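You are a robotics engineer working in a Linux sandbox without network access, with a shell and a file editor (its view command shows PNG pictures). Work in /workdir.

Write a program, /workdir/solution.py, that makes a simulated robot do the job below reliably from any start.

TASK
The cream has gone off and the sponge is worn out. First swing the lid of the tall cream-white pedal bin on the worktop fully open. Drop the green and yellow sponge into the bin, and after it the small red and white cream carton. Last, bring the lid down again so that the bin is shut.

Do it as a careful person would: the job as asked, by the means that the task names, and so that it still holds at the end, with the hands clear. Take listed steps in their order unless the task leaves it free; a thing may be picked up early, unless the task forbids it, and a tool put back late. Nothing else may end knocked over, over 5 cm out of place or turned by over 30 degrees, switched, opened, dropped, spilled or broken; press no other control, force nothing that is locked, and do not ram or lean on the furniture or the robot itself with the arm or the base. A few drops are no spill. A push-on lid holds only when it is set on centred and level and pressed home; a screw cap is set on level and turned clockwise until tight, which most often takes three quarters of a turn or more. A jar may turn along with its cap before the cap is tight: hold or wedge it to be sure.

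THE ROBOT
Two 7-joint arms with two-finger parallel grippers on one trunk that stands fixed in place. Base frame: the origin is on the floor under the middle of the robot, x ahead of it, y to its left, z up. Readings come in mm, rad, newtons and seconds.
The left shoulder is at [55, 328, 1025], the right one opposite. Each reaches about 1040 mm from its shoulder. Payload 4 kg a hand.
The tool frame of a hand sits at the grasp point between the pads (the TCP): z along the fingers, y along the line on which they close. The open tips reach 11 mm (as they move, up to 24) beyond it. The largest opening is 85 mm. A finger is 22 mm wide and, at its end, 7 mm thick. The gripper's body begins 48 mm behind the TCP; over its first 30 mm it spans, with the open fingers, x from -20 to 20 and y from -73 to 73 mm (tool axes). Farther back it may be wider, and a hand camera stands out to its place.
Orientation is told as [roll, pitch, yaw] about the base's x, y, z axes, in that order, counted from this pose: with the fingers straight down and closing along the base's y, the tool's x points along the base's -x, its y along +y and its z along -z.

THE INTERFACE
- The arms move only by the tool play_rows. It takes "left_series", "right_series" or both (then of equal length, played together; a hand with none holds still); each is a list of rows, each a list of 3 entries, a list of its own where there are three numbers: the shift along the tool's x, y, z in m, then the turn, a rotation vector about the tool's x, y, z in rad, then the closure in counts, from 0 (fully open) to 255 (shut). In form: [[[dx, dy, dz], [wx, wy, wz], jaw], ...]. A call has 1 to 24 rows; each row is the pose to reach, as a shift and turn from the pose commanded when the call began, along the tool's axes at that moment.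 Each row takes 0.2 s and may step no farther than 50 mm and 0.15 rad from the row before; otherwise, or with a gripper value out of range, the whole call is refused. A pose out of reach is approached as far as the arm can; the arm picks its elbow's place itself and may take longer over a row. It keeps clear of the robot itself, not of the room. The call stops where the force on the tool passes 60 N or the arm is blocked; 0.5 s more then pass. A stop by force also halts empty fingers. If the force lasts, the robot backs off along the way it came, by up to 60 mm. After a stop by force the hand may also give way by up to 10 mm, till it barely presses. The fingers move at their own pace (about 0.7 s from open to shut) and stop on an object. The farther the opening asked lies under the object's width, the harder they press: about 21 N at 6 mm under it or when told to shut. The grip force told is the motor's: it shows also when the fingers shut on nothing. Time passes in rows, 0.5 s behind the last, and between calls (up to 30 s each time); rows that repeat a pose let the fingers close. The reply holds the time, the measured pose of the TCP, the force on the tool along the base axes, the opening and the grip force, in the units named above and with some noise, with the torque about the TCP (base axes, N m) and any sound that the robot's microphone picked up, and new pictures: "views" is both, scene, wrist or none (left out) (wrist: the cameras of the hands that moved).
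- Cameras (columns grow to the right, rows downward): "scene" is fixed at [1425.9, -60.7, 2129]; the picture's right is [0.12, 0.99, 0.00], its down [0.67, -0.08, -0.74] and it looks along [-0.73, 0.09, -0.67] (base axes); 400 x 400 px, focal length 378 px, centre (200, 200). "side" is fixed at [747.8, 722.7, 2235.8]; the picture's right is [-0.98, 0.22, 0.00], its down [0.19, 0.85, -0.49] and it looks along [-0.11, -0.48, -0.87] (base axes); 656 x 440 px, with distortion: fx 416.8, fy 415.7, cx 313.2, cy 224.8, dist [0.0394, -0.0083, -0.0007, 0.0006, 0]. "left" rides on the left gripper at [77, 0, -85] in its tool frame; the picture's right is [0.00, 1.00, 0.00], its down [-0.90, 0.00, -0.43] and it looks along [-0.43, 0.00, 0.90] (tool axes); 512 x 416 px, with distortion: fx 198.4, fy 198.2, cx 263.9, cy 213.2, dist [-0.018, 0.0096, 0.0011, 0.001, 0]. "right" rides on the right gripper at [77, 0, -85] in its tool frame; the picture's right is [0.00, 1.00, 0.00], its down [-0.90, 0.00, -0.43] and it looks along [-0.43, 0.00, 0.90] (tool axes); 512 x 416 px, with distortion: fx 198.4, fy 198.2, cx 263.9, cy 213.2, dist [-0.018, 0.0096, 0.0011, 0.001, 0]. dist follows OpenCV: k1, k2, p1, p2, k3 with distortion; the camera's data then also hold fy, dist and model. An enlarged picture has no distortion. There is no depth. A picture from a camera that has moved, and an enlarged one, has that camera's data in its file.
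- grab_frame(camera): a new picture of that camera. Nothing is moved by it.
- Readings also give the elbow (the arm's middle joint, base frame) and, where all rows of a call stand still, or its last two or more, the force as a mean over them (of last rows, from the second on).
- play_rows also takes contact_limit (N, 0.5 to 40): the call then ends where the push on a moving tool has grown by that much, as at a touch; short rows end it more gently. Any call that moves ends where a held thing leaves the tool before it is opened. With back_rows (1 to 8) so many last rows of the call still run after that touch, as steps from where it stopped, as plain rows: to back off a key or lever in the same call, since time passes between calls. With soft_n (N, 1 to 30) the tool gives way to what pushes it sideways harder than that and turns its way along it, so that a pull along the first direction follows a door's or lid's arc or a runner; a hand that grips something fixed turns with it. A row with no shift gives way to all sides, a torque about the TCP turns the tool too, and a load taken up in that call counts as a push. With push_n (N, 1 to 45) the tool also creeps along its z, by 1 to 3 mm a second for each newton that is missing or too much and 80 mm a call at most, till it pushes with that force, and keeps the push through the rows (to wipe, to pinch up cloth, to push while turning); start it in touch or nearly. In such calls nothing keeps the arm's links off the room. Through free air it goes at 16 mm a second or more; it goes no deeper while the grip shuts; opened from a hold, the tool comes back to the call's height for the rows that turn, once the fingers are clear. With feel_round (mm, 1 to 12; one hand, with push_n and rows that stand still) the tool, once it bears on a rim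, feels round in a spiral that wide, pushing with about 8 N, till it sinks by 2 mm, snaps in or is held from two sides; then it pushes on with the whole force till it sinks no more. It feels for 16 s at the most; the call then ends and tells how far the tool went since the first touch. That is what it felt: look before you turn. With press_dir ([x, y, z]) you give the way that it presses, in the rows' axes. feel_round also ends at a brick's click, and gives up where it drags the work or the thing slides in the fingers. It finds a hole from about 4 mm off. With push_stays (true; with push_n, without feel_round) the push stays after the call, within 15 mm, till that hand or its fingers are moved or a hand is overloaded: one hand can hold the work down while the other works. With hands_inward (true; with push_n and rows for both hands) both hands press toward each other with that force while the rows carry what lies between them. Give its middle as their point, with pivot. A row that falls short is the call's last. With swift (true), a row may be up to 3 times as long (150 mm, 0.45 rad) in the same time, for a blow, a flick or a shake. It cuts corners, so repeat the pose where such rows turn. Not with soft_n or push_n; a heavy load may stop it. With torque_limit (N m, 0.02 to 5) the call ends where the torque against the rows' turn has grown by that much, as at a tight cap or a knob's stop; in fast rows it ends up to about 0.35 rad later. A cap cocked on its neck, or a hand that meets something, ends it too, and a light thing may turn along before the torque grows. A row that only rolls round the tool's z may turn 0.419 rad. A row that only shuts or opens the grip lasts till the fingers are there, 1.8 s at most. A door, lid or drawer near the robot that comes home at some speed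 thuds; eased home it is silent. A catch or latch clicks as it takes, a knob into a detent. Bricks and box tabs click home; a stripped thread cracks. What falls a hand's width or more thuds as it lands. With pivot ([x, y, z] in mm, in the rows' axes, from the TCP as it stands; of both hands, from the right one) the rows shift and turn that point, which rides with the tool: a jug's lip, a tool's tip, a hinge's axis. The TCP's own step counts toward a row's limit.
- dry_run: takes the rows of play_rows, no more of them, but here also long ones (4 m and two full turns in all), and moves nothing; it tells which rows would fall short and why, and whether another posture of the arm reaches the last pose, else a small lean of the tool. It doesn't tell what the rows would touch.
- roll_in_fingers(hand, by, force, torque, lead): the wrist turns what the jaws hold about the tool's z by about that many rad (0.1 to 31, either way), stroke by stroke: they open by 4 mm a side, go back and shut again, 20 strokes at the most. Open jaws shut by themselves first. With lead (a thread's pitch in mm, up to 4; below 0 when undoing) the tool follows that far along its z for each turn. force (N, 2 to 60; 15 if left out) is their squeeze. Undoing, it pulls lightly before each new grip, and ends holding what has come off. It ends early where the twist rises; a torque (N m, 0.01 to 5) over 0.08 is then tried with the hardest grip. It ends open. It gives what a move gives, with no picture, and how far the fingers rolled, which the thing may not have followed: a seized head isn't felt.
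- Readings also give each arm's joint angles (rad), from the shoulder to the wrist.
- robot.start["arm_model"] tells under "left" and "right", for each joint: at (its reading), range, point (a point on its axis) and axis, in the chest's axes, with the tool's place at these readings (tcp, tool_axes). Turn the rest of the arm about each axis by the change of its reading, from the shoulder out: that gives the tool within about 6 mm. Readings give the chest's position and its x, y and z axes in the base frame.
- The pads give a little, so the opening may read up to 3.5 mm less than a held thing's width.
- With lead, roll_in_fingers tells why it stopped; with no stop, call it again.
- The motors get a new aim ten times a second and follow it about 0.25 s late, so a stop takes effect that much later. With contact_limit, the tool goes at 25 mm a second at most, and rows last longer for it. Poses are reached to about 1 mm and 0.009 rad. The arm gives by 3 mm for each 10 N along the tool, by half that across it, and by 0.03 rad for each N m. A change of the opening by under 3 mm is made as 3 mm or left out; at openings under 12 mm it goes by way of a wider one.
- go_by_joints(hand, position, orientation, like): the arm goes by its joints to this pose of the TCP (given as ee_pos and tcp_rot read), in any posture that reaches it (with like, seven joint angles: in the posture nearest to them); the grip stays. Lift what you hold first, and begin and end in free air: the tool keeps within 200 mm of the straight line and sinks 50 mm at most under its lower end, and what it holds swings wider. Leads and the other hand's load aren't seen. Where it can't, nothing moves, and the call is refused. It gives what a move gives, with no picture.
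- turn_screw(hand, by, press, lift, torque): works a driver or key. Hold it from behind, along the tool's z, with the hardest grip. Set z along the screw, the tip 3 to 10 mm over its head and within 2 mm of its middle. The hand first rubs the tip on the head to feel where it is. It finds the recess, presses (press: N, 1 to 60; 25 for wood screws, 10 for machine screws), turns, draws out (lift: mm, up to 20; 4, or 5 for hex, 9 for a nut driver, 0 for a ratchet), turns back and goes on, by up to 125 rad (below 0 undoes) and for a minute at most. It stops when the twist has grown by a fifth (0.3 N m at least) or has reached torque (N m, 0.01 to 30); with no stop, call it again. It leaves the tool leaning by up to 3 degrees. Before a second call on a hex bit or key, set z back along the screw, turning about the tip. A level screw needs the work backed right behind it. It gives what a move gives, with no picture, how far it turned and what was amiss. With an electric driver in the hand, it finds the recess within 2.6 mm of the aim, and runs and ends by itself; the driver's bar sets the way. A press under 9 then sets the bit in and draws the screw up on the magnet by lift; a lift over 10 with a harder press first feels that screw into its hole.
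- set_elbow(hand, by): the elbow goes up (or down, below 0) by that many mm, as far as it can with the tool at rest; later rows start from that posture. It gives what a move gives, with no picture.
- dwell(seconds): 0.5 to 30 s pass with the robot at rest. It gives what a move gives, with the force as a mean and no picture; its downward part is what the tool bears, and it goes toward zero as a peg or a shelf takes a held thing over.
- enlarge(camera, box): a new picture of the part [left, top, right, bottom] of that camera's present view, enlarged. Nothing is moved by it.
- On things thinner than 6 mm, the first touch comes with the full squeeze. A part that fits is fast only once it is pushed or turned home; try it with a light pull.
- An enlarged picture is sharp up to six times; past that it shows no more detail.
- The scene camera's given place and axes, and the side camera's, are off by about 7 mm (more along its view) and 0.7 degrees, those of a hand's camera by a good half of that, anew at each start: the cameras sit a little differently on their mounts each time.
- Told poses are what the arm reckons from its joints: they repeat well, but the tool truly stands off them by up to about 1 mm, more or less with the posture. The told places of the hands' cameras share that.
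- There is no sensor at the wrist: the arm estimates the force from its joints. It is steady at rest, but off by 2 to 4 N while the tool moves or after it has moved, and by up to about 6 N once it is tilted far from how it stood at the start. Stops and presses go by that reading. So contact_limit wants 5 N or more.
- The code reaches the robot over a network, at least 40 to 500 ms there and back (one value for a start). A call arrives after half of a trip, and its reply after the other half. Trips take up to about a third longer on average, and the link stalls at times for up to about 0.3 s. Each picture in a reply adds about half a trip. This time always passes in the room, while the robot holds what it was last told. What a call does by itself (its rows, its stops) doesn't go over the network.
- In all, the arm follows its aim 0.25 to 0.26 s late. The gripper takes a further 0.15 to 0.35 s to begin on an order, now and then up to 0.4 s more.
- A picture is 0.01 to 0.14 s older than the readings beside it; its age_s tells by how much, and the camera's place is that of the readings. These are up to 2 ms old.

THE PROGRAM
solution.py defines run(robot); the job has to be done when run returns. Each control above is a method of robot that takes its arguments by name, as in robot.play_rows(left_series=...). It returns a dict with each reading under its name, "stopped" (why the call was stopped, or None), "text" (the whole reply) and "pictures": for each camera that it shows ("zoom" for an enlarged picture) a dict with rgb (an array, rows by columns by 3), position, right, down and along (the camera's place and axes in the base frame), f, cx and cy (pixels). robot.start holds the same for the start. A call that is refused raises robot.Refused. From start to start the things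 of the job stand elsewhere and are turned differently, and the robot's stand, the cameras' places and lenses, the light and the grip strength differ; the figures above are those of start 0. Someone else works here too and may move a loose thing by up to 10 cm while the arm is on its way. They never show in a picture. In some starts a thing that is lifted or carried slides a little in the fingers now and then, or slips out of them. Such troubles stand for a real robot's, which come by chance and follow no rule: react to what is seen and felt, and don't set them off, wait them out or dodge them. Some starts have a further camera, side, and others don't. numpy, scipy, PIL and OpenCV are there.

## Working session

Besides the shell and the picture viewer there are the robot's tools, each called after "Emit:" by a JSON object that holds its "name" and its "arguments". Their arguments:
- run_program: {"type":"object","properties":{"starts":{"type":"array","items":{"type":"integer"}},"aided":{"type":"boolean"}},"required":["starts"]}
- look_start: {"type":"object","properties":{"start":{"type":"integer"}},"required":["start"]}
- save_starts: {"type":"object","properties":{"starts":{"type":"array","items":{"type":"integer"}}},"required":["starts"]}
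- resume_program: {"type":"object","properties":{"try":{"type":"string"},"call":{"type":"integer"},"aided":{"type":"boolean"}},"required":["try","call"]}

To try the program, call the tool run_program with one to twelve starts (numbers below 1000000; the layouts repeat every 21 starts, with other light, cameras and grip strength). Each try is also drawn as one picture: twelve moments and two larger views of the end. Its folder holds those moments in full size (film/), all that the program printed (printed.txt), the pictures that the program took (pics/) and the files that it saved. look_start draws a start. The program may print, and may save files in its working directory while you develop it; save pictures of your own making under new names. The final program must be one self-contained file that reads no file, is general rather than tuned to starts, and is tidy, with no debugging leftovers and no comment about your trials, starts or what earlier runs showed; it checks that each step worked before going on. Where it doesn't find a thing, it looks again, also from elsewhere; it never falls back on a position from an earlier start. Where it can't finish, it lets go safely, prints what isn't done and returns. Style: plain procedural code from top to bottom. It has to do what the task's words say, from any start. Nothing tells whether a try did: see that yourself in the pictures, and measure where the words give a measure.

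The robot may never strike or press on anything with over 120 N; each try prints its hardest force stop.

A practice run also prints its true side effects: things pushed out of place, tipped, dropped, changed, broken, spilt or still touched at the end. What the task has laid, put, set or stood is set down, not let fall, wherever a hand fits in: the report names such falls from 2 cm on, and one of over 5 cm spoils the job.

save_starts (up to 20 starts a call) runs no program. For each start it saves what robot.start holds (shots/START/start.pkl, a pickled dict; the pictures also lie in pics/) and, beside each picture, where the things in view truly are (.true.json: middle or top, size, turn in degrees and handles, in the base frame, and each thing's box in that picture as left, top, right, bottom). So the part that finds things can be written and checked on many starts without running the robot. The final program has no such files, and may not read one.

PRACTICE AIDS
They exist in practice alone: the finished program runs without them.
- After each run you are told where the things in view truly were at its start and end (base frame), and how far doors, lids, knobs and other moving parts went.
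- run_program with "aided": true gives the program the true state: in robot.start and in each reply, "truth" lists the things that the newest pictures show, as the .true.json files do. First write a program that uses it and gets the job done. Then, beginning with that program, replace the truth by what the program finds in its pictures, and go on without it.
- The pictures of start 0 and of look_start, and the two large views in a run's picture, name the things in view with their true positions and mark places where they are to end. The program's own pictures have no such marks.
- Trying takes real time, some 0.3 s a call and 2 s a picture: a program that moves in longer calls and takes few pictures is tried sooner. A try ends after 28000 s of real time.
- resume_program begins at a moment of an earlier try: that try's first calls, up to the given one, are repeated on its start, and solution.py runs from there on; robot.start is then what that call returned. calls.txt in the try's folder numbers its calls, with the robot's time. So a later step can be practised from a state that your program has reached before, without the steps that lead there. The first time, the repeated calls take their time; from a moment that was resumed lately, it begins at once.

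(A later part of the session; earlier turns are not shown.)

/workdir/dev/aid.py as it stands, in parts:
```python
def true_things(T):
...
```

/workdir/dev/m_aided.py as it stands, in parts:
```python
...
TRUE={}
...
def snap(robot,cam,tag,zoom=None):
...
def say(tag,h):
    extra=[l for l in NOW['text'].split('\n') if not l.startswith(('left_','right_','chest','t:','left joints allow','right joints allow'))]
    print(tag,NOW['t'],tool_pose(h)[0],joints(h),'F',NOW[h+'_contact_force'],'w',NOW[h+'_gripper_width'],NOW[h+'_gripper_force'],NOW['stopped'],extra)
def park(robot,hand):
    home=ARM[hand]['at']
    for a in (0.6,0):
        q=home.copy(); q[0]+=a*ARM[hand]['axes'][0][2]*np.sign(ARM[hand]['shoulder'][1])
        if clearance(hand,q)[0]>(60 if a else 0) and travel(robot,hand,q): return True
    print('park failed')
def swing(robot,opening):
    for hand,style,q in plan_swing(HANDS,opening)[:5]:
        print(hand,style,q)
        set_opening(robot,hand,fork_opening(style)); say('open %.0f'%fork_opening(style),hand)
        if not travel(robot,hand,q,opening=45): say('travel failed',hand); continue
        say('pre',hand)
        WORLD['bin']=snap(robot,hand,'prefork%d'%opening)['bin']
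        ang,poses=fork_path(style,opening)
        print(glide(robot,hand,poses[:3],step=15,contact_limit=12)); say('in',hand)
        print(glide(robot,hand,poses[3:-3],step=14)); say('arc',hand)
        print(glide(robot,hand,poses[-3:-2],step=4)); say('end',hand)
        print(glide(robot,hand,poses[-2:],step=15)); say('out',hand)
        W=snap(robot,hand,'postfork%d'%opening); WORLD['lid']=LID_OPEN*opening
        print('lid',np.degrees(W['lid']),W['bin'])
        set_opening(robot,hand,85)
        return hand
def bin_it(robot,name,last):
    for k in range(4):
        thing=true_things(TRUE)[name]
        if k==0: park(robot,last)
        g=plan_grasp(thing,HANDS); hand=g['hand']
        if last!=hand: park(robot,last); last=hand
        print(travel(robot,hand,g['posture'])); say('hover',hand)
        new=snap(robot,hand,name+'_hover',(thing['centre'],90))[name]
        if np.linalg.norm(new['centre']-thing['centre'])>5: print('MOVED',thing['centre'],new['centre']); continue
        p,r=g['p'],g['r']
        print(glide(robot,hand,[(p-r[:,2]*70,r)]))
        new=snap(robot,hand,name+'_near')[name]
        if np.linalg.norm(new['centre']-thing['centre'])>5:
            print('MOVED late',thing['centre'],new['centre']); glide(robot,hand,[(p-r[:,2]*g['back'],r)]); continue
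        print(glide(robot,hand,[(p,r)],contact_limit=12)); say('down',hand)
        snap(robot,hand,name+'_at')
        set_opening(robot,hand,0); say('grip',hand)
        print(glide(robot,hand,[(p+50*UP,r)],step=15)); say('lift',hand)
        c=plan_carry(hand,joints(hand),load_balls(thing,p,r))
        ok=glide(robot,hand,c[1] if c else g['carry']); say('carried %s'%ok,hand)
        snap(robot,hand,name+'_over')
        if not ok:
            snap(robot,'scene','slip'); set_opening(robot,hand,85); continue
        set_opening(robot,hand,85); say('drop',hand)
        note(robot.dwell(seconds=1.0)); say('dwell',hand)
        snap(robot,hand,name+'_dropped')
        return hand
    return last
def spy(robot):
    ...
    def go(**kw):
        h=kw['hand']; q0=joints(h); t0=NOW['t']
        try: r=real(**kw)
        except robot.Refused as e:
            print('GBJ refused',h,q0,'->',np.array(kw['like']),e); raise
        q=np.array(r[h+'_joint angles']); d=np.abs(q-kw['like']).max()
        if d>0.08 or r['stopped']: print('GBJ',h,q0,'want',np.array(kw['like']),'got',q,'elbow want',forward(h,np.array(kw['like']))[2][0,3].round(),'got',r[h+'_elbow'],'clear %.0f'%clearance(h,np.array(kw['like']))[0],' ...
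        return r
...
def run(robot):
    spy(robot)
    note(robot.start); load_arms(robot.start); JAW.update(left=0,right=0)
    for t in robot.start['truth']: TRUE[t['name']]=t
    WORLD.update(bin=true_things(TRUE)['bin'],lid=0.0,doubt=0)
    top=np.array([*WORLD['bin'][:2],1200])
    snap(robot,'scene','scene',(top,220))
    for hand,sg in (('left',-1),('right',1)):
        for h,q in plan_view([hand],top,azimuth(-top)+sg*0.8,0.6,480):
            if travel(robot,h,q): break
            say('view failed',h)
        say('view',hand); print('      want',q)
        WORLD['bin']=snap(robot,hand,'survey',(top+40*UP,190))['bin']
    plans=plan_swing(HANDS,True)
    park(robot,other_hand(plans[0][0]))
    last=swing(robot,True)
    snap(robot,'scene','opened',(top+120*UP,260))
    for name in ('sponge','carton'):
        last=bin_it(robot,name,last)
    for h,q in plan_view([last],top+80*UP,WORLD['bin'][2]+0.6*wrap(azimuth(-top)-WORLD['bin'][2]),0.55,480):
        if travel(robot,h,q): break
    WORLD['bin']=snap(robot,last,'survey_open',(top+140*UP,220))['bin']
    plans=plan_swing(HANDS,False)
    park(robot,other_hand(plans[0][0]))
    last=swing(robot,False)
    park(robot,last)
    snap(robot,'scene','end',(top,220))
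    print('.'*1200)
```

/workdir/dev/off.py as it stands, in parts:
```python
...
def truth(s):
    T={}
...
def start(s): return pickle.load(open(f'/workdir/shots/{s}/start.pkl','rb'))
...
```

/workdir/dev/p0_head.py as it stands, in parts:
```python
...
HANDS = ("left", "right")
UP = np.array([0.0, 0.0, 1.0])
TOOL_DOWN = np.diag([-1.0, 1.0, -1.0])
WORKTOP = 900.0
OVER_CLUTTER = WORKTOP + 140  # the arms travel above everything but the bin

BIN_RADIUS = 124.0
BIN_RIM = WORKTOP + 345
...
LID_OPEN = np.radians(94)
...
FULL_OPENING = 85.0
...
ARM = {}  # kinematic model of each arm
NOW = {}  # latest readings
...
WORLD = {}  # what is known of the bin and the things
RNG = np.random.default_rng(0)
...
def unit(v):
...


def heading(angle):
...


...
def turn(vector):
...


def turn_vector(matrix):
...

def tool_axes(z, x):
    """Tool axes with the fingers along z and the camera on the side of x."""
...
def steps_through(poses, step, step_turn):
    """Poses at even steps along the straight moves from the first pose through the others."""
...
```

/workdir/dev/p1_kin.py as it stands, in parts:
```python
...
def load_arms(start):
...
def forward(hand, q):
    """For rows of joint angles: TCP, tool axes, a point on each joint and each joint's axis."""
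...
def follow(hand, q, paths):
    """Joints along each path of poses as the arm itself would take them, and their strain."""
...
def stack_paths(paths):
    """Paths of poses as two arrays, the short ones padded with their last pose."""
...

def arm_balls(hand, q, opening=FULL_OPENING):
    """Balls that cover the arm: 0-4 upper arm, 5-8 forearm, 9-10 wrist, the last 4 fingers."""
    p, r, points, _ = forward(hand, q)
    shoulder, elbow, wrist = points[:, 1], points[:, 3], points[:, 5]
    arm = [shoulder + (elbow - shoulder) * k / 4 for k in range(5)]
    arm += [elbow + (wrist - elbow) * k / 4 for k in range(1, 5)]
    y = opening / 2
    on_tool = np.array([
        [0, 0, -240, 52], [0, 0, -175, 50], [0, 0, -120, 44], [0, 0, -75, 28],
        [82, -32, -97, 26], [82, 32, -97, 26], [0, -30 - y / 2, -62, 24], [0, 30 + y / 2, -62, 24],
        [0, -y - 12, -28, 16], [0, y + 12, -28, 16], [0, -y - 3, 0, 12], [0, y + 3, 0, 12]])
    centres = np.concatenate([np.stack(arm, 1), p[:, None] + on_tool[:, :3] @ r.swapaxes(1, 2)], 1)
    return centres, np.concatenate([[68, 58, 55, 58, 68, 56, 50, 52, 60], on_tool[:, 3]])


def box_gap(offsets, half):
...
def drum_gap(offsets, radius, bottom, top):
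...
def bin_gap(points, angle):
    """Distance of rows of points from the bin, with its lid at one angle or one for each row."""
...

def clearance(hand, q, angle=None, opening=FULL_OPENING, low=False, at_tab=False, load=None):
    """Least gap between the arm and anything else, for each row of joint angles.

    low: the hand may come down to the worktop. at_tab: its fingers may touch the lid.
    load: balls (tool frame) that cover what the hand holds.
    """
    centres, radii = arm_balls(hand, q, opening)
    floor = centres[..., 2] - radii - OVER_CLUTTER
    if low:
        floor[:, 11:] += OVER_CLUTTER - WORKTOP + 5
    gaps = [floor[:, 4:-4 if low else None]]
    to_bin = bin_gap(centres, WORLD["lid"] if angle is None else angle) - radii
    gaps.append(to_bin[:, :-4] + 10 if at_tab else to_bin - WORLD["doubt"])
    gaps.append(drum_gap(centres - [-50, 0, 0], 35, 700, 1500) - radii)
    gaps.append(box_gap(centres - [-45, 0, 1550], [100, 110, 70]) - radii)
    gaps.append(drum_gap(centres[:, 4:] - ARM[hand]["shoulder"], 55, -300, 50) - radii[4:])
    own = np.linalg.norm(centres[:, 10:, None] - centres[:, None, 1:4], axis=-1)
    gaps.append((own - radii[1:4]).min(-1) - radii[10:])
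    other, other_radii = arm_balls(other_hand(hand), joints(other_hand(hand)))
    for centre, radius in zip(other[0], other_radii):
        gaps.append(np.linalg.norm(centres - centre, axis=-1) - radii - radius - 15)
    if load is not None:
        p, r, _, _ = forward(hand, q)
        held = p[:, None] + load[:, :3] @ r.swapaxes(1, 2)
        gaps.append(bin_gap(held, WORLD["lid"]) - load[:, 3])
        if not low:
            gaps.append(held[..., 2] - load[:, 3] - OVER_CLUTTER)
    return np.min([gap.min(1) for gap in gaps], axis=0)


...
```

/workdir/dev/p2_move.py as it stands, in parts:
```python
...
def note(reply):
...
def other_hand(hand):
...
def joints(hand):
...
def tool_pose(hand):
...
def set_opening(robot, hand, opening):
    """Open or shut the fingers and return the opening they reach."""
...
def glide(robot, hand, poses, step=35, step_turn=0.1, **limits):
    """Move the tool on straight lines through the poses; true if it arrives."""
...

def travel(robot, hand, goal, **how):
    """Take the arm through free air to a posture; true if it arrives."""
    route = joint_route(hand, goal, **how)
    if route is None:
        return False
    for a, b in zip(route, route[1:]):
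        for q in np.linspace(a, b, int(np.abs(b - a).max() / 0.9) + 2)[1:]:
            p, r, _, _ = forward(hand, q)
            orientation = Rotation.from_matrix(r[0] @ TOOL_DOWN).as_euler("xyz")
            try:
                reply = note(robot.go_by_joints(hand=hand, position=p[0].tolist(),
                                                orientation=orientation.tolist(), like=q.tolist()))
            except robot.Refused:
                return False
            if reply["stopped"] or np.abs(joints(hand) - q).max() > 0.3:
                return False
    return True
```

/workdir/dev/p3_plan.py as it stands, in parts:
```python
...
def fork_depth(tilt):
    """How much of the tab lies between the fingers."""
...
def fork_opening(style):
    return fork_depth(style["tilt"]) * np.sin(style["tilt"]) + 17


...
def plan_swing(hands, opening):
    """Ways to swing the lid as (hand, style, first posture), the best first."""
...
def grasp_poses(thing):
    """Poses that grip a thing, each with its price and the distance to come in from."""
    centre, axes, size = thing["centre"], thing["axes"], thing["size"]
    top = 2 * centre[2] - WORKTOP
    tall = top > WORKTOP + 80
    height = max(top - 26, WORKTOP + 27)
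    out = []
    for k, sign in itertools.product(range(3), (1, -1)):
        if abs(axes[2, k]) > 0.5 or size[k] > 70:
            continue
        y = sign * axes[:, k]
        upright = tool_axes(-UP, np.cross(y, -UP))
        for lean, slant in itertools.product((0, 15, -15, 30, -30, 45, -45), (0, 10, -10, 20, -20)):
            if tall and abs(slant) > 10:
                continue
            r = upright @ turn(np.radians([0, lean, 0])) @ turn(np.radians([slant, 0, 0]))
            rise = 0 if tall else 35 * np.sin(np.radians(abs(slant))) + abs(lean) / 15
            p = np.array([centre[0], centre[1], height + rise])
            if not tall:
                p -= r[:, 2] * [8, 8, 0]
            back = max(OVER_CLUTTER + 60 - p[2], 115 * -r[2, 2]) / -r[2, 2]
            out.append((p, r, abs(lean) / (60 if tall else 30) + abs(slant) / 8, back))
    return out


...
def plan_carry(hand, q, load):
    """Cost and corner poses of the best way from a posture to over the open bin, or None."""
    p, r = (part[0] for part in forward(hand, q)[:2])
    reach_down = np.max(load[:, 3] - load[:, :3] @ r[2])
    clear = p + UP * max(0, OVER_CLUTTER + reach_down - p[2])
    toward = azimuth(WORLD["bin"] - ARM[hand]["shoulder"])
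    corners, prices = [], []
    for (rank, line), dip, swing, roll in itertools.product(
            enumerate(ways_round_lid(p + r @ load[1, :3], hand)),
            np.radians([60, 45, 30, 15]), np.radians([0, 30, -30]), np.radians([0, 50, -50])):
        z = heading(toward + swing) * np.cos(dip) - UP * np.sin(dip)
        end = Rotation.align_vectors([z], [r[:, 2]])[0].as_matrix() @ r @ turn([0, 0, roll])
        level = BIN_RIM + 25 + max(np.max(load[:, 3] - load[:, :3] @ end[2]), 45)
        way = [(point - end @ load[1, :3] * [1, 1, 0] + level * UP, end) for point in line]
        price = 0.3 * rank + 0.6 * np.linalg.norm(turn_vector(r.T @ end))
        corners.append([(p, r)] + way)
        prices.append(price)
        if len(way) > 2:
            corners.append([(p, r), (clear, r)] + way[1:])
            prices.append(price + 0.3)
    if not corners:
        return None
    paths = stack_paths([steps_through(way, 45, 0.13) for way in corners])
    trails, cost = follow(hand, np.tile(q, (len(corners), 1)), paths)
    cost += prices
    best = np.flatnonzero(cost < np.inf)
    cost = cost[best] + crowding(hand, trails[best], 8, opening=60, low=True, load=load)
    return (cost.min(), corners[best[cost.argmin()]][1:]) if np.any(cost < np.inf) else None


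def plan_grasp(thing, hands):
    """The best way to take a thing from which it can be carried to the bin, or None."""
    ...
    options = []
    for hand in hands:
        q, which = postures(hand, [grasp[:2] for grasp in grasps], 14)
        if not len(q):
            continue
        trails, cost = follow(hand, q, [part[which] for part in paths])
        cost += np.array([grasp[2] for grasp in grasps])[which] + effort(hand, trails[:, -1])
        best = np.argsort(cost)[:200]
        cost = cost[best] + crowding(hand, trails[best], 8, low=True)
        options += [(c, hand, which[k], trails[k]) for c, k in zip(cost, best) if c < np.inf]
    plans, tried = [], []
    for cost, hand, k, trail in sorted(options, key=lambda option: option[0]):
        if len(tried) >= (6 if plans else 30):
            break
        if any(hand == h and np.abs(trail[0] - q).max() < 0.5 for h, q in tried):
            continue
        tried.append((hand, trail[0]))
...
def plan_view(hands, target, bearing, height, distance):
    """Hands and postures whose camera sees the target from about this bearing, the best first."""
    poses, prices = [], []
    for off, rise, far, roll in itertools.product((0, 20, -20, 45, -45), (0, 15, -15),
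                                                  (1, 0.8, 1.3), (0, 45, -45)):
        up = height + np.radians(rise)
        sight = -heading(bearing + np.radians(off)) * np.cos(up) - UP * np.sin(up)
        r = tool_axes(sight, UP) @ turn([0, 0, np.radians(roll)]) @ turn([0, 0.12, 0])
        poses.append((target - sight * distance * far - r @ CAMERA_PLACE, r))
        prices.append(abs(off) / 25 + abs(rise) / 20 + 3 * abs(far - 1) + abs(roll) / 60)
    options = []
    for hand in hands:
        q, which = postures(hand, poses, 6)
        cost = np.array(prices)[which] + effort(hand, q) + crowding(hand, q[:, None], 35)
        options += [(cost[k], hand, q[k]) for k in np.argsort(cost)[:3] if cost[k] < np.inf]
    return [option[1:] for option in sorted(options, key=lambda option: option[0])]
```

```bash
cd /workdir/dev; python3 - <<'E'
s=open('p0_head.py').read()
s=s.replace('''OVER_CLUTTER = WORKTOP + 140  # the arms travel above everything but the bin
''','''OVER_CLUTTER = WORKTOP + 125  # only the bin stands much higher than this
ROOMY = 55.0  # clearance wanted for moves by the joints
''')
open('p0_head.py','w').write(s)

s=open('p1_kin.py').read()
a=s.index('def clearance'); 
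s=s[:a]+'''def clearance(hand, q, angle=None, opening=None, low=False, at_tab=False, load=None):
    """Least gap between the arm and anything else, for each row of joint angles.

    low: the hand may come down to the worktop. at_tab: its fingers may touch the lid.
    load: balls (tool frame) that cover what the hand holds.
    """
    centres, radii = arm_balls(hand, q, opening)
    floor = centres[..., 2] - radii - OVER_CLUTTER
    if low:
        floor[:, 11:] += OVER_CLUTTER - WORKTOP - 10
    gaps = [floor[:, 4:-4 if low else None] + 15]
    if WORLD["bin"] is None:
        gaps.append(centres[:, 9:, 2] - radii[9:] - BIN_RIM - 30)
    else:
        to_bin = bin_gap(centres, WORLD["lid"] if angle is None else angle) - radii
        gaps.append(to_bin[:, :-4] + 10 if at_tab else to_bin)
    gaps.append(drum_gap(centres - [-50, 0, 0], 35, 700, 1500) - radii)
    gaps.append(box_gap(centres - [-45, 0, 1550], [100, 110, 70]) - radii)
    gaps.append(drum_gap(centres[:, 4:] - ARM[hand]["shoulder"], 55, -300, 50) - radii[4:])
    own = np.linalg.norm(centres[:, 10:, None] - centres[:, None, 1:4], axis=-1)
    gaps.append((own - radii[1:4]).min(-1) - radii[10:])
    other, other_radii = arm_balls(other_hand(hand), joints(other_hand(hand)))
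    for centre, radius in zip(other[0], other_radii):
        gaps.append(np.linalg.norm(centres - centre, axis=-1) - radii - radius - 15)
    if load is not None:
        p, r, _, _ = forward(hand, q)
        held = p[:, None] + load[:, :3] @ r.swapaxes(1, 2)
        gaps.append(bin_gap(held, WORLD["lid"]) - load[:, 3])
        if not low:
            gaps.append(held[..., 2] - load[:, 3] - OVER_CLUTTER + 15)
    return np.min([gap.min(1) for gap in gaps], axis=0)


def crowding(hand, trails, need, angles=None, **how):
    """Cost of passing close to things along each trail of joints; endless under `need`."""
    n, m = trails.shape[:2]
    if not n:
        return np.zeros(0)
    angle = None if angles is None else np.tile(angles, n)
    gap = clearance(hand, trails.reshape(-1, 7), angle, **how).reshape(n, m).min(1)
    return np.where(gap >= need, np.maximum(0, need + 35 - gap) / 25, np.inf)


def elbow_rise(hand, q):
    """Height of the elbow over the line from shoulder to wrist. Joint moves keep it positive."""
    points = forward(hand, q)[2]
    upper, line = points[:, 3] - points[:, 1], unit(points[:, 5] - points[:, 1])
    return upper[:, 2] - line[:, 2] * (upper * line).sum(1)


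def effort(hand, q):
    """Cost of going to each posture by the joints."""
    rise = elbow_rise(hand, q)
    cost = 0.25 * np.linalg.norm(q - joints(hand), axis=1) + np.maximum(0, 50 - rise) / 60
    return np.where(rise > 5, cost, np.inf)


def way_out(hand, q, **how):
    """Posture after the best short straight move from a cramped posture toward free air."""
    gap = clearance(hand, q, **how)[0]
    if gap >= ROOMY:
        return q
    p, r = (part[0] for part in forward(hand, q)[:2])
    ways = [-r[:, 2]] + [unit(d) for d in itertools.product((-1, 0, 1), repeat=3) if any(d)]
    shifts = np.array([way * far for far in (30, 60, 100, 150, 210) for way in ways])
    paths = stack_paths([[(p + shift * k / 7, r) for k in range(1, 8)] for shift in shifts])
    trails, cost = follow(hand, np.tile(q, (len(shifts), 1)), paths)
    gaps = clearance(hand, trails.reshape(-1, 7), **how).reshape(len(shifts), -1)
    cost += np.linalg.norm(shifts, axis=1) / 100 + np.maximum(0, ROOMY + 5 - gaps[:, -1]) / 8
    cost[(gaps.min(1) < min(gap - 2, 25)) | (gaps[:, -1] < gap + 5)] = np.inf
    return trails[cost.argmin(), -1] if cost.min() < np.inf else q


def joint_route(hand, goal, **how):
    """Corners of a free way in joint space to a posture, or None."""
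    ends = np.array([joints(hand), goal])
    end_gaps = clearance(hand, ends, **how)
    end_rises = elbow_rise(hand, ends)

    def is_free(q):
        away = np.abs(q[:, None] - ends).max(-1)
        need = np.minimum(ROOMY - 10, (end_gaps - 3 + 50 * away).min(1))
        rise = np.minimum(0, (end_rises - 15 + 40 * away).min(1))
        return (clearance(hand, q, **how) >= need) & (elbow_rise(hand, q) >= rise)

    low, high = ARM[hand]["range"]
    samples = ends[0] + (goal - ends[0]) * RNG.random((1200, 1))
    samples += RNG.normal(0, 1, samples.shape) * RNG.uniform(0.1, 0.9, (1200, 1))
    samples = np.clip(samples, low + 0.2, high - 0.2)
    nodes = np.vstack([ends, samples[is_free(samples)][:220]])
    weighted = nodes * [1.5, 1.5, 1.0, 1.2, 0.7, 0.7, 0.4]
    length = np.linalg.norm(weighted[:, None] - weighted, axis=-1) + 0.15
    free = set()
    for _ in range(800):
        distance, before = dijkstra(length, indices=1, return_predecessors=True)
        if not np.isfinite(distance[0]):
            break
        route = [0]
        while route[-1] != 1:
            route.append(before[route[-1]])
        for a, b in zip(route, route[1:]):
            if (a, b) not in free:
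                if not is_free(np.linspace(nodes[a], nodes[b], int(length[a, b] / 0.04))).all():
                    length[a, b] = length[b, a] = np.inf
                    break
                free.add((a, b))
        else:
            return nodes[route]
    return None


def foresee(hand, poses, need, angles=None, **how):
    """Posture in which the arm would end if it went through these poses now, or None."""
    trail, cost = follow(hand, joints(hand)[None], stack_paths([poses]))
    cost += crowding(hand, trail[:, 1:], need, angles, **how)
    return trail[0, -1] if cost[0] < np.inf else None


'''
s=s.replace('def arm_balls(hand, q, opening=FULL_OPENING):','def arm_balls(hand, q, opening=None):')
s=s.replace('    y = opening / 2\n','    y = (opening or NOW[hand + "_gripper_width"]) / 2\n')
open('p1_kin.py','w').write(s)

s=open('p2_move.py').read()
a=s.index('def travel')
s=s[:a]+'''def pose_of(hand, q):
    p, r, _, _ = forward(hand, q)
    return p[0], r[0]


def glide_to_posture(robot, hand, goal, within, need, **how):
    """Move the tool straight to a posture's pose if that is free and ends near the posture."""
    pose = pose_of(hand, goal)
    end = foresee(hand, steps_through([tool_pose(hand), pose], 25, 0.08), need, **how)
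    return end is not None and np.abs(end - goal).max() < within and glide(robot, hand, [pose])


def go_by_joints(robot, hand, q, **how):
    """One short leg in joint space; true if the arm ends in about that posture."""
    p, r = pose_of(hand, q)
    orientation = Rotation.from_matrix(r @ TOOL_DOWN).as_euler("xyz")
    try:
        reply = note(robot.go_by_joints(hand=hand, position=p.tolist(),
                                        orientation=orientation.tolist(), like=q.tolist()))
    except robot.Refused:
        return glide_to_posture(robot, hand, q, 0.6, 25, **how)
    return not reply["stopped"] and np.abs(joints(hand) - q).max() < 0.35


def travel(robot, hand, goal, **how):
    """Take the arm through free air to a posture; true if it arrives.

    Cramped places are left and entered on straight lines, the rest is done by the joints.
    """
    need = min(30, clearance(hand, np.array([joints(hand), goal]), **how).min() - 4)
    if glide_to_posture(robot, hand, goal, 0.3, need, **how):
        return True
    porch = way_out(hand, goal, **how)
    for _ in range(3):
        out = way_out(hand, joints(hand), **how)
        if np.any(out != joints(hand)):
            glide(robot, hand, [pose_of(hand, out)])
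        route = joint_route(hand, porch, **how)
        if route is None:
            return False
        legs = [q for a, b in zip(route, route[1:])
                for q in np.linspace(a, b, int(np.abs(b - a).max() / 1.1) + 2)[1:]]
        if all(go_by_joints(robot, hand, q, **how) for q in legs):
            return porch is goal or glide(robot, hand, [pose_of(hand, goal)])
    return False


def raise_hands(robot):
    """Draw both hands back toward the shoulders and up above the bin's height."""
    for hand in HANDS:
        p, r = tool_pose(hand)
        back = unit((ARM[hand]["shoulder"] - p) * [1, 1, 0])
        drawn = p + 45 * back
        raised = np.array([drawn[0], drawn[1], max(p[2], BIN_RIM + 105)])
        tilted = turn(0.6 * np.cross(back, -UP)) @ r
        glide(robot, hand, [(drawn, r), (raised, tilted)], step_turn=0.08)


def rest(robot, hand):
    """Fold an arm up and outward, clear of the lid's swing and of the other arm's work."""
    options = np.array([[outward, -0.5, 0, 1.6, 0, 1.2, 0] for outward in (-0.7, -1.3, -1.9, 0)])
    room = np.min([clearance(hand, options, a) for a in np.linspace(0, LID_OPEN, 4)], axis=0)
    for q in options[np.argsort(-np.minimum(room, 130), kind="stable")[:2]]:
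        if np.abs(joints(hand) - q).max() < 0.35 or travel(robot, hand, q):
            return True
    return False


'''
open('p2_move.py','w').write(s)

s=open('p3_plan.py').read()
s=s.replace('''    return fork_depth(style["tilt"]) * np.sin(style["tilt"]) + 17
''','''    return max(26, fork_depth(style["tilt"]) * np.sin(style["tilt"]) + 19)
''')
s=s.replace('''            np.radians([60, 45, 30, 15]), np.radians([0, 30, -30]), np.radians([0, 50, -50])):
        z = heading(toward + swing) * np.cos(dip) - UP * np.sin(dip)
        end = Rotation.align_vectors([z], [r[:, 2]])[0].as_matrix() @ r @ turn([0, 0, roll])
''','''            np.radians([60, 45, 30, 15]), np.radians([0, 30, -30]), np.radians(range(0, 360, 30))):
        z = heading(toward + swing) * np.cos(dip) - UP * np.sin(dip)
        end = tool_axes(z, UP) @ turn([0, 0, roll])
        twist = np.linalg.norm(turn_vector(r.T @ end))
        if abs(end[2, 1]) > 0.45 or twist > 2.1:
            continue
''')
s=s.replace("price = 0.3 * rank + 0.6 * np.linalg.norm(turn_vector(r.T @ end))","price = 0.3 * rank + 0.6 * twist + abs(end[2, 1])")
s=s.replace("clear = p + UP * max(0, OVER_CLUTTER + reach_down - p[2])","clear = p + UP * max(0, OVER_CLUTTER + 20 + reach_down - p[2])")
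s=s.replace("max(OVER_CLUTTER + 60 - p[2], 115","max(OVER_CLUTTER + 75 - p[2], 115")
s=s.replace("cost = cost[best] + crowding(hand, trails[best], 8, low=True)","cost = cost[best] + crowding(hand, trails[best], 8, opening=FULL_OPENING, low=True)")
s=s.replace("crowding(hand, q[:, None], 35)","crowding(hand, q[:, None], ROOMY)")
s=s.replace('''    p, r = (part[0] for part in forward(hand, q)[:2])
''','''    p, r = pose_of(hand, q)
''')
open('p3_plan.py','w').write(s)
s=open('p1_kin.py').read()
s=s.replace('''    p, r = (part[0] for part in forward(hand, q)[:2])
''','''    p, r = pose_of(hand, q)
''')
open('p1_kin.py','w').write(s)

s=open('m_aided.py').read()
a=s.index('def park'); b=s.index('def swing')
s=s[:a]+'''def park(robot,hand):
    if not rest(robot,hand): say('REST failed',hand)
'''+s[b:]
s=s.replace("if not travel(robot,hand,q,opening=45)","if not travel(robot,hand,q)")
s=s.replace("print(glide(robot,hand,poses[-3:-2],step=4))","print(glide(robot,hand,poses[-3:-2],step=2.5))")
s=s.replace("""        print(travel(robot,hand,g['posture'])); say('hover',hand)
""","""        if not travel(robot,hand,g['posture']): say('travel failed',hand); continue
        say('hover',hand)
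""")
s=s.replace("set_opening(robot,hand,0); say","set_opening(robot,hand,38 if name=='sponge' else 0); say")
s=s.replace("""        if k==0: park(robot,last)
        g=plan_grasp(thing,HANDS); hand=g['hand']
        if last!=hand: park(robot,last); last=hand
""","""        g=plan_grasp(thing,[last])
        if g is None or (thing['centre'][1]>0)!=(last=='left'):
            park(robot,last); g=plan_grasp(thing,HANDS)
        hand=last=g['hand']
""")
s=s.replace("""    WORLD.update(bin=true_things(TRUE)['bin'],lid=0.0,doubt=0)
    top=np.array([*WORLD['bin'][:2],1200])
    snap(robot,'scene','scene',(top,220))
""","""    WORLD.update(bin=None,lid=0.0)
    top=np.array([*true_things(TRUE)['bin'][:2],1200])
    raise_hands(robot); say('raised','left'); say('raised','right')
    snap(robot,'scene','scene',(top,220))
""")
s=s.replace("""        say('view',hand); print('      want',q)
        WORLD['bin']=snap(robot,hand,'survey',(top+40*UP,190))['bin']
""","""        say('view',hand)
        W=snap(robot,hand,'survey',(top+40*UP,190))
    WORLD['bin']=W['bin']
""")
s=s.replace("""    plans=plan_swing(HANDS,False)
    park(robot,other_hand(plans[0][0]))
""","""    plans=plan_swing([opener],False)
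    if last!=opener: park(robot,last)
""").replace("last=swing(robot,True)","opener=last=swing(robot,True,[plans[0][0]])").replace("last=swing(robot,False)","last=swing(robot,False,[opener])")
s=s.replace("def swing(robot,opening):","def swing(robot,opening,hands):").replace("in plan_swing(HANDS,opening)[:5]","in plan_swing(hands,opening)[:5]")
s=s.replace("if d>0.08 or","if d>0.2 or")
s=s.replace("    print('.'*1200)\n","")
open('m_aided.py','w').write(s)
E
cat > t4.py <<'E'
for f in ('p0_head','p1_kin','p2_move','p3_plan','aid'): exec(open(f+'.py').read())
import off
np.set_printoptions(precision=2,suppress=True,linewidth=200)
seen=[]
for s in range(21):
    st=off.start(s); load_arms(st); note(st); W=true_things(off.truth(s)); WORLD.update(bin=W['bin'],lid=0.0)
    for hand in HANDS:
        p, r = tool_pose(hand)
        back = unit((ARM[hand]["shoulder"] - p) * [1, 1, 0])
        drawn = p + 45 * back
        raised = np.array([drawn[0], drawn[1], max(p[2], BIN_RIM + 105)])
        tilted = turn(0.6 * np.cross(back, -UP)) @ r
        tr,c=follow(hand,joints(hand)[None],stack_paths([steps_through([(p,r),(drawn,r),(raised,tilted)],20,.1)]))
        g=clearance(hand,tr[0])
        if not any(np.abs(joints(hand)-q).max()<.1 for q in seen) or g.min()<40:
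            seen.append(joints(hand)); print(s,hand,p,joints(hand),'->',tr[0,-1],c,tilted[:,2],g.round())
q=np.array([-0.7, -0.5, 0, 1.6, 0, 1.2, 0])
for h in HANDS: print(forward(h,q)[0],forward(h,q)[1][0].T,elbow_rise(h,q))
E
python3 t4.py
```

```text
0 left [ 373.1  335.8 1129.3] [-1.86 -0.26 -1.46  1.57 -0.25  1.6  -2.74] -> [-1.22 -0.46 -0.29  1.3  -0.61  1.82 -2.51] [1.36] [ 0.56  0.01 -0.83] [55. 57. 52. 42. 34. 29. 25. 23. 22. 22. 21. 22. 22. 22. 23. 23.]
0 right [ 374.  -335.4 1129.3] [-1.92 -0.38 -1.33  1.57 -0.38  1.66 -2.58] -> [-1.34 -0.48 -0.3   1.3  -0.67  1.86 -2.45] [1.61] [ 0.57 -0.01 -0.82] [37. 29. 24. 20. 18. 17. 17. 17. 18. 18. 19. 19. 20. 20. 20. 20.]
1 left [ 373.4  334.8 1129.3] [-1.86 -0.26 -1.46  1.57 -0.26  1.6  -2.74] -> [-1.22 -0.46 -0.29  1.3  -0.61  1.82 -2.51] [1.37] [ 0.56  0.01 -0.83] [55. 57. 52. 42. 34. 28. 25. 23. 22. 22. 21. 22. 22. 22. 23. 23.]
1 right [ 373.9 -335.6 1129.1] [-1.92 -0.38 -1.33  1.57 -0.38  1.66 -2.58] -> [-1.34 -0.47 -0.3   1.3  -0.67  1.86 -2.44] [1.62] [ 0.57 -0.01 -0.82] [37. 30. 24. 20. 18. 17. 17. 17. 18. 18. 19. 19. 20. 20. 20. 20.]
2 left [ 373.4  335.4 1129.4] [-1.86 -0.26 -1.46  1.57 -0.26  1.6  -2.74] -> [-1.22 -0.46 -0.29  1.3  -0.61  1.82 -2.51] [1.36] [ 0.56  0.01 -0.83] [55. 57. 52. 42. 34. 29. 25. 23. 22. 21. 21. 22. 22. 22. 22. 23.]
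2 right [ 373.6 -335.1 1128.8] [-1.92 -0.38 -1.34  1.57 -0.38  1.66 -2.57] -> [-1.34 -0.47 -0.3   1.3  -0.68  1.87 -2.44] [1.65] [ 0.56 -0.01 -0.83] [38. 30. 24. 20. 18. 17. 17. 17. 18. 18. 19. 19. 19. 20. 20. 20.]
3 left [ 373.6  335.3 1129. ] [ 1.9  -0.58  1.16  1.62  0.54  1.75  2.44] -> [ 1.49 -0.52  0.32  1.31  0.78  1.95  2.39] [2.13] [ 0.56  0.01 -0.83] [ 9. 18. 28. 39. 41. 43. 46. 49. 50. 53. 56. 58. 64. 73. 86. 99.]
3 right [ 373.  -335.1 1129.1] [ 2.04 -0.73  1.05  1.62  0.65  1.87  2.24] -> [ 1.68 -0.55  0.31  1.31  0.88  2.04  2.28] [inf] [ 0.56 -0.01 -0.83] [106.  99.  91.  84.  87.  91.  95. 100. 103. 103. 103. 104. 105. 107. 110. 114.]
4 left [ 373.   335.2 1129.3] [-1.86 -0.26 -1.46  1.57 -0.26  1.6  -2.74] -> [-1.22 -0.46 -0.29  1.29 -0.61  1.82 -2.51] [1.38] [ 0.56  0.01 -0.83] [55. 57. 52. 42. 34. 29. 25. 23. 22. 22. 21. 22. 22. 22. 23. 23.]
4 right [ 373.6 -335.2 1129.5] [-1.92 -0.38 -1.33  1.57 -0.38  1.66 -2.57] -> [-1.34 -0.47 -0.3   1.3  -0.68  1.86 -2.44] [1.64] [ 0.57 -0.01 -0.82] [37. 30. 24. 20. 18. 17. 17. 17. 18. 18. 19. 19. 19. 20. 20. 20.]
5 left [ 374.1  335.2 1130.1] [-1.86 -0.26 -1.45  1.57 -0.26  1.6  -2.74] -> [-1.22 -0.46 -0.29  1.3  -0.61  1.82 -2.51] [1.35] [ 0.57  0.01 -0.82] [54. 56. 52. 42. 33. 28. 24. 22. 22. 21. 21. 22. 22. 23. 23.]
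5 right [ 373.1 -335.  1129.6] [-1.92 -0.38 -1.33  1.57 -0.38  1.66 -2.57] -> [-1.34 -0.47 -0.3   1.3  -0.67  1.87 -2.44] [1.65] [ 0.56 -0.01 -0.83] [37. 29. 24. 20. 18. 17. 17. 17. 18. 18. 19. 19. 20. 20. 20. 20.]
6 left [ 373.4  335.5 1129.7] [-1.86 -0.26 -1.46  1.57 -0.25  1.6  -2.74] -> [-1.22 -0.46 -0.29  1.3  -0.61  1.82 -2.51] [1.37] [ 0.56  0.01 -0.83] [55. 57. 53. 42. 34. 29. 25. 23. 22. 21. 21. 21. 22. 22. 22. 23.]
6 right [ 373.8 -335.4 1129.2] [-1.92 -0.38 -1.33  1.57 -0.38  1.66 -2.58] -> [-1.34 -0.47 -0.3   1.3  -0.67  1.86 -2.44] [1.63] [ 0.56 -0.01 -0.83] [37. 30. 24. 20. 18. 17. 17. 17. 18. 18. 19. 19. 19. 20. 20. 20.]
7 left [ 373.6  335.5 1129.2] [-1.86 -0.26 -1.46  1.57 -0.25  1.6  -2.74] -> [-1.22 -0.46 -0.29  1.3  -0.61  1.82 -2.51] [1.35] [ 0.56  0.01 -0.83] [54. 57. 52. 42. 34. 29. 25. 23. 22. 22. 21. 22. 22. 22. 23. 23.]
7 right [ 373.8 -335.6 1129.7] [-1.92 -0.38 -1.33  1.57 -0.37  1.66 -2.57] -> [-1.34 -0.48 -0.3   1.3  -0.67  1.86 -2.44] [1.61] [ 0.57 -0.02 -0.82] [37. 29. 24. 19. 18. 17. 17. 17. 18. 18. 19. 19. 20. 20. 20. 20.]
8 left [ 173.9  655.5 1129.2] [-1.1   0.07  0.15  1.52 -0.01  1.55 -1.89] -> [-1.08 -0.32  0.08  1.28  0.05  1.59 -1.96] [0.03] [ 0.19  0.53 -0.83] [107. 107. 107. 107. 123. 118. 107.  97.  89.  81.  74.  68.  63.  58.  54.  51.]
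10 left [ 373.7  335.6 1129.6] [-1.86 -0.26 -1.46  1.57 -0.26  1.6  -2.74] -> [-1.22 -0.46 -0.29  1.3  -0.61  1.82 -2.51] [1.36] [ 0.56  0.01 -0.83] [55. 57. 52. 42. 34. 28. 25. 23. 22. 21. 21. 21. 22. 22. 22. 23.]
10 right [ 373.8 -335.  1129.2] [-1.92 -0.38 -1.33  1.57 -0.38  1.66 -2.58] -> [-1.34 -0.48 -0.3   1.3  -0.67  1.86 -2.45] [1.63] [ 0.57 -0.01 -0.82] [37. 29. 24. 19. 18. 17. 17. 17. 18. 18. 19. 19. 20. 20. 20. 20.]
11 left [ 373.8  335.1 1129.5] [-1.86 -0.26 -1.46  1.57 -0.26  1.6  -2.74] -> [-1.22 -0.46 -0.29  1.3  -0.61  1.82 -2.51] [1.36] [ 0.56  0.01 -0.83] [55. 57. 52. 42. 34. 29. 25. 23. 22. 22. 21. 22. 22. 22. 23. 23.]
11 right [ 373.6 -334.9 1129.2] [-1.92 -0.38 -1.33  1.57 -0.38  1.66 -2.58] -> [-1.34 -0.47 -0.3   1.3  -0.67  1.86 -2.44] [1.63] [ 0.56 -0.01 -0.83] [37. 29. 24. 20. 18. 17. 17. 17. 18. 18. 19. 19. 19. 20. 20. 20.]
12 left [ 373.6  335.9 1129.4] [-1.86 -0.26 -1.46  1.57 -0.25  1.6  -2.74] -> [-1.22 -0.46 -0.29  1.3  -0.61  1.82 -2.5 ] [1.36] [ 0.56  0.01 -0.83] [55. 57. 53. 42. 34. 29. 25. 23. 22. 21. 21. 22. 22. 22. 23. 23.]
12 right [ 373.8 -335.4 1129.5] [-1.92 -0.38 -1.33  1.57 -0.38  1.66 -2.58] -> [-1.34 -0.47 -0.3   1.3  -0.67  1.86 -2.44] [1.62] [ 0.57 -0.01 -0.82] [37. 30. 24. 20. 18. 17. 17. 17. 18. 18. 19. 19. 20. 20. 20. 20.]
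13 left [ 373.7  335.5 1129.6] [-1.86 -0.26 -1.46  1.57 -0.26  1.6  -2.74] -> [-1.22 -0.46 -0.29  1.29 -0.61  1.82 -2.51] [1.36] [ 0.56  0.01 -0.83] [55. 57. 53. 42. 34. 29. 25. 23. 22. 22. 22. 22. 22. 22. 23. 23.]
13 right [ 373.5 -335.3 1129.3] [-1.92 -0.38 -1.33  1.57 -0.38  1.66 -2.57] -> [-1.34 -0.48 -0.3   1.3  -0.67  1.86 -2.44] [1.63] [ 0.57 -0.01 -0.82] [37. 29. 24. 20. 18. 17. 17. 18. 18. 19. 19. 19. 20. 20. 20. 20.]
14 left [ 373.6  335.3 1129.4] [-1.86 -0.26 -1.46  1.57 -0.26  1.6  -2.74] -> [-1.22 -0.46 -0.29  1.29 -0.61  1.82 -2.51] [1.36] [ 0.56  0.01 -0.83] [55. 57. 52. 42. 34. 28. 25. 23. 22. 22. 21. 22. 22. 22. 23. 23.]
14 right [ 373.7 -335.  1129.2] [-1.92 -0.38 -1.33  1.57 -0.38  1.66 -2.57] -> [-1.34 -0.48 -0.3   1.3  -0.67  1.86 -2.45] [1.63] [ 0.57 -0.01 -0.82] [37. 29. 24. 20. 18. 17. 17. 18. 18. 19. 19. 19. 20. 20. 20. 20.]
15 left [ 373.7  335.8 1129.3] [-1.86 -0.26 -1.46  1.57 -0.26  1.6  -2.74] -> [-1.22 -0.46 -0.29  1.29 -0.61  1.82 -2.51] [1.36] [ 0.56  0.01 -0.83] [55. 57. 53. 42. 34. 29. 25. 23. 22. 22. 22. 22. 22. 22. 23. 23.]
15 right [ 373.7 -334.1 1129. ] [-1.92 -0.39 -1.33  1.57 -0.38  1.66 -2.58] -> [-1.34 -0.47 -0.3   1.29 -0.67  1.87 -2.45] [1.64] [ 0.56 -0.01 -0.83] [37. 29. 24. 19. 18. 17. 17. 17. 18. 18. 19. 19. 20. 20. 20. 20.]
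16 left [ 373.2  335.6 1129. ] [-1.86 -0.26 -1.45  1.57 -0.26  1.6  -2.74] -> [-1.22 -0.46 -0.29  1.3  -0.61  1.82 -2.51] [1.38] [ 0.56  0.01 -0.83] [55. 57. 52. 42. 34. 28. 25. 23. 22. 21. 21. 21. 22. 22. 22. 23.]
16 right [ 373.7 -335.  1129.4] [-1.92 -0.38 -1.33  1.57 -0.38  1.66 -2.57] -> [-1.34 -0.47 -0.3   1.3  -0.67  1.86 -2.44] [1.64] [ 0.56 -0.01 -0.83] [37. 29. 24. 20. 18. 17. 17. 17. 18. 18. 19. 19. 19. 20. 20. 20.]
17 left [ 373.3  335.4 1129.4] [-1.86 -0.26 -1.46  1.57 -0.25  1.6  -2.74] -> [-1.22 -0.46 -0.29  1.3  -0.61  1.82 -2.51] [1.37] [ 0.56  0.01 -0.83] [55. 57. 52. 42. 34. 29. 25. 23. 22. 22. 22. 22. 22. 22. 23. 23.]
17 right [ 373.7 -335.1 1129.2] [-1.92 -0.38 -1.33  1.57 -0.38  1.66 -2.58] -> [-1.34 -0.47 -0.3   1.3  -0.67  1.86 -2.44] [1.63] [ 0.57 -0.01 -0.82] [37. 29. 24. 20. 18. 17. 17. 18. 18. 18. 19. 19. 20. 20. 20. 20.]
18 left [ 373.8  335.3 1129.4] [-1.86 -0.26 -1.46  1.57 -0.26  1.6  -2.74] -> [-1.22 -0.46 -0.29  1.3  -0.61  1.82 -2.51] [1.36] [ 0.56  0.01 -0.83] [55. 57. 52. 42. 34. 29. 25. 23. 22. 21. 21. 22. 22. 22. 23. 23.]
18 right [ 373.3 -335.1 1128.6] [-1.92 -0.39 -1.33  1.57 -0.37  1.66 -2.58] -> [-1.34 -0.47 -0.31  1.29 -0.67  1.87 -2.45] [1.64] [ 0.56 -0.01 -0.83] [37. 30. 24. 20. 18. 17. 17. 17. 18. 18. 19. 19. 20. 20. 20. 20.]
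19 left [ 373.4  336.1 1129. ] [-1.86 -0.26 -1.45  1.57 -0.25  1.6  -2.74] -> [-1.22 -0.46 -0.29  1.3  -0.61  1.82 -2.51] [1.36] [ 0.56  0.01 -0.83] [55. 57. 52. 42. 34. 29. 25. 23. 22. 22. 21. 22. 22. 22. 23. 23.]
19 right [ 373.7 -335.4 1129.3] [-1.92 -0.38 -1.33  1.57 -0.37  1.66 -2.57] -> [-1.34 -0.48 -0.3   1.3  -0.67  1.86 -2.44] [1.62] [ 0.57 -0.01 -0.82] [37. 29. 24. 20. 18. 17. 17. 18. 18. 18. 19. 19. 20. 20. 20. 20.]
20 left [ 373.7  335.5 1129.4] [-1.86 -0.26 -1.46  1.57 -0.26  1.6  -2.74] -> [-1.22 -0.46 -0.29  1.3  -0.61  1.82 -2.51] [1.36] [ 0.56  0.01 -0.83] [55. 57. 52. 42. 34. 29. 25. 23. 22. 21. 21. 21. 22. 22. 22. 23.]
20 right [ 373.8 -335.5 1129.2] [-1.92 -0.38 -1.33  1.57 -0.38  1.66 -2.58] -> [-1.34 -0.48 -0.3   1.3  -0.67  1.86 -2.44] [1.62] [ 0.57 -0.01 -0.82] [37. 29. 24. 19. 18. 17. 17. 17. 18. 18. 19. 19. 19. 20. 20. 20.]
[[ 297.38  528.13 1330.77]] [[ 0.51  0.43  0.75]
 [ 0.64 -0.76  0.  ]
 [ 0.57  0.48 -0.67]] [38.69]
[[ 297.31 -528.24 1330.73]] [[ 0.51 -0.43  0.75]
 [-0.64 -0.76  0.  ]
 [ 0.57 -0.48 -0.67]] [38.72]
```

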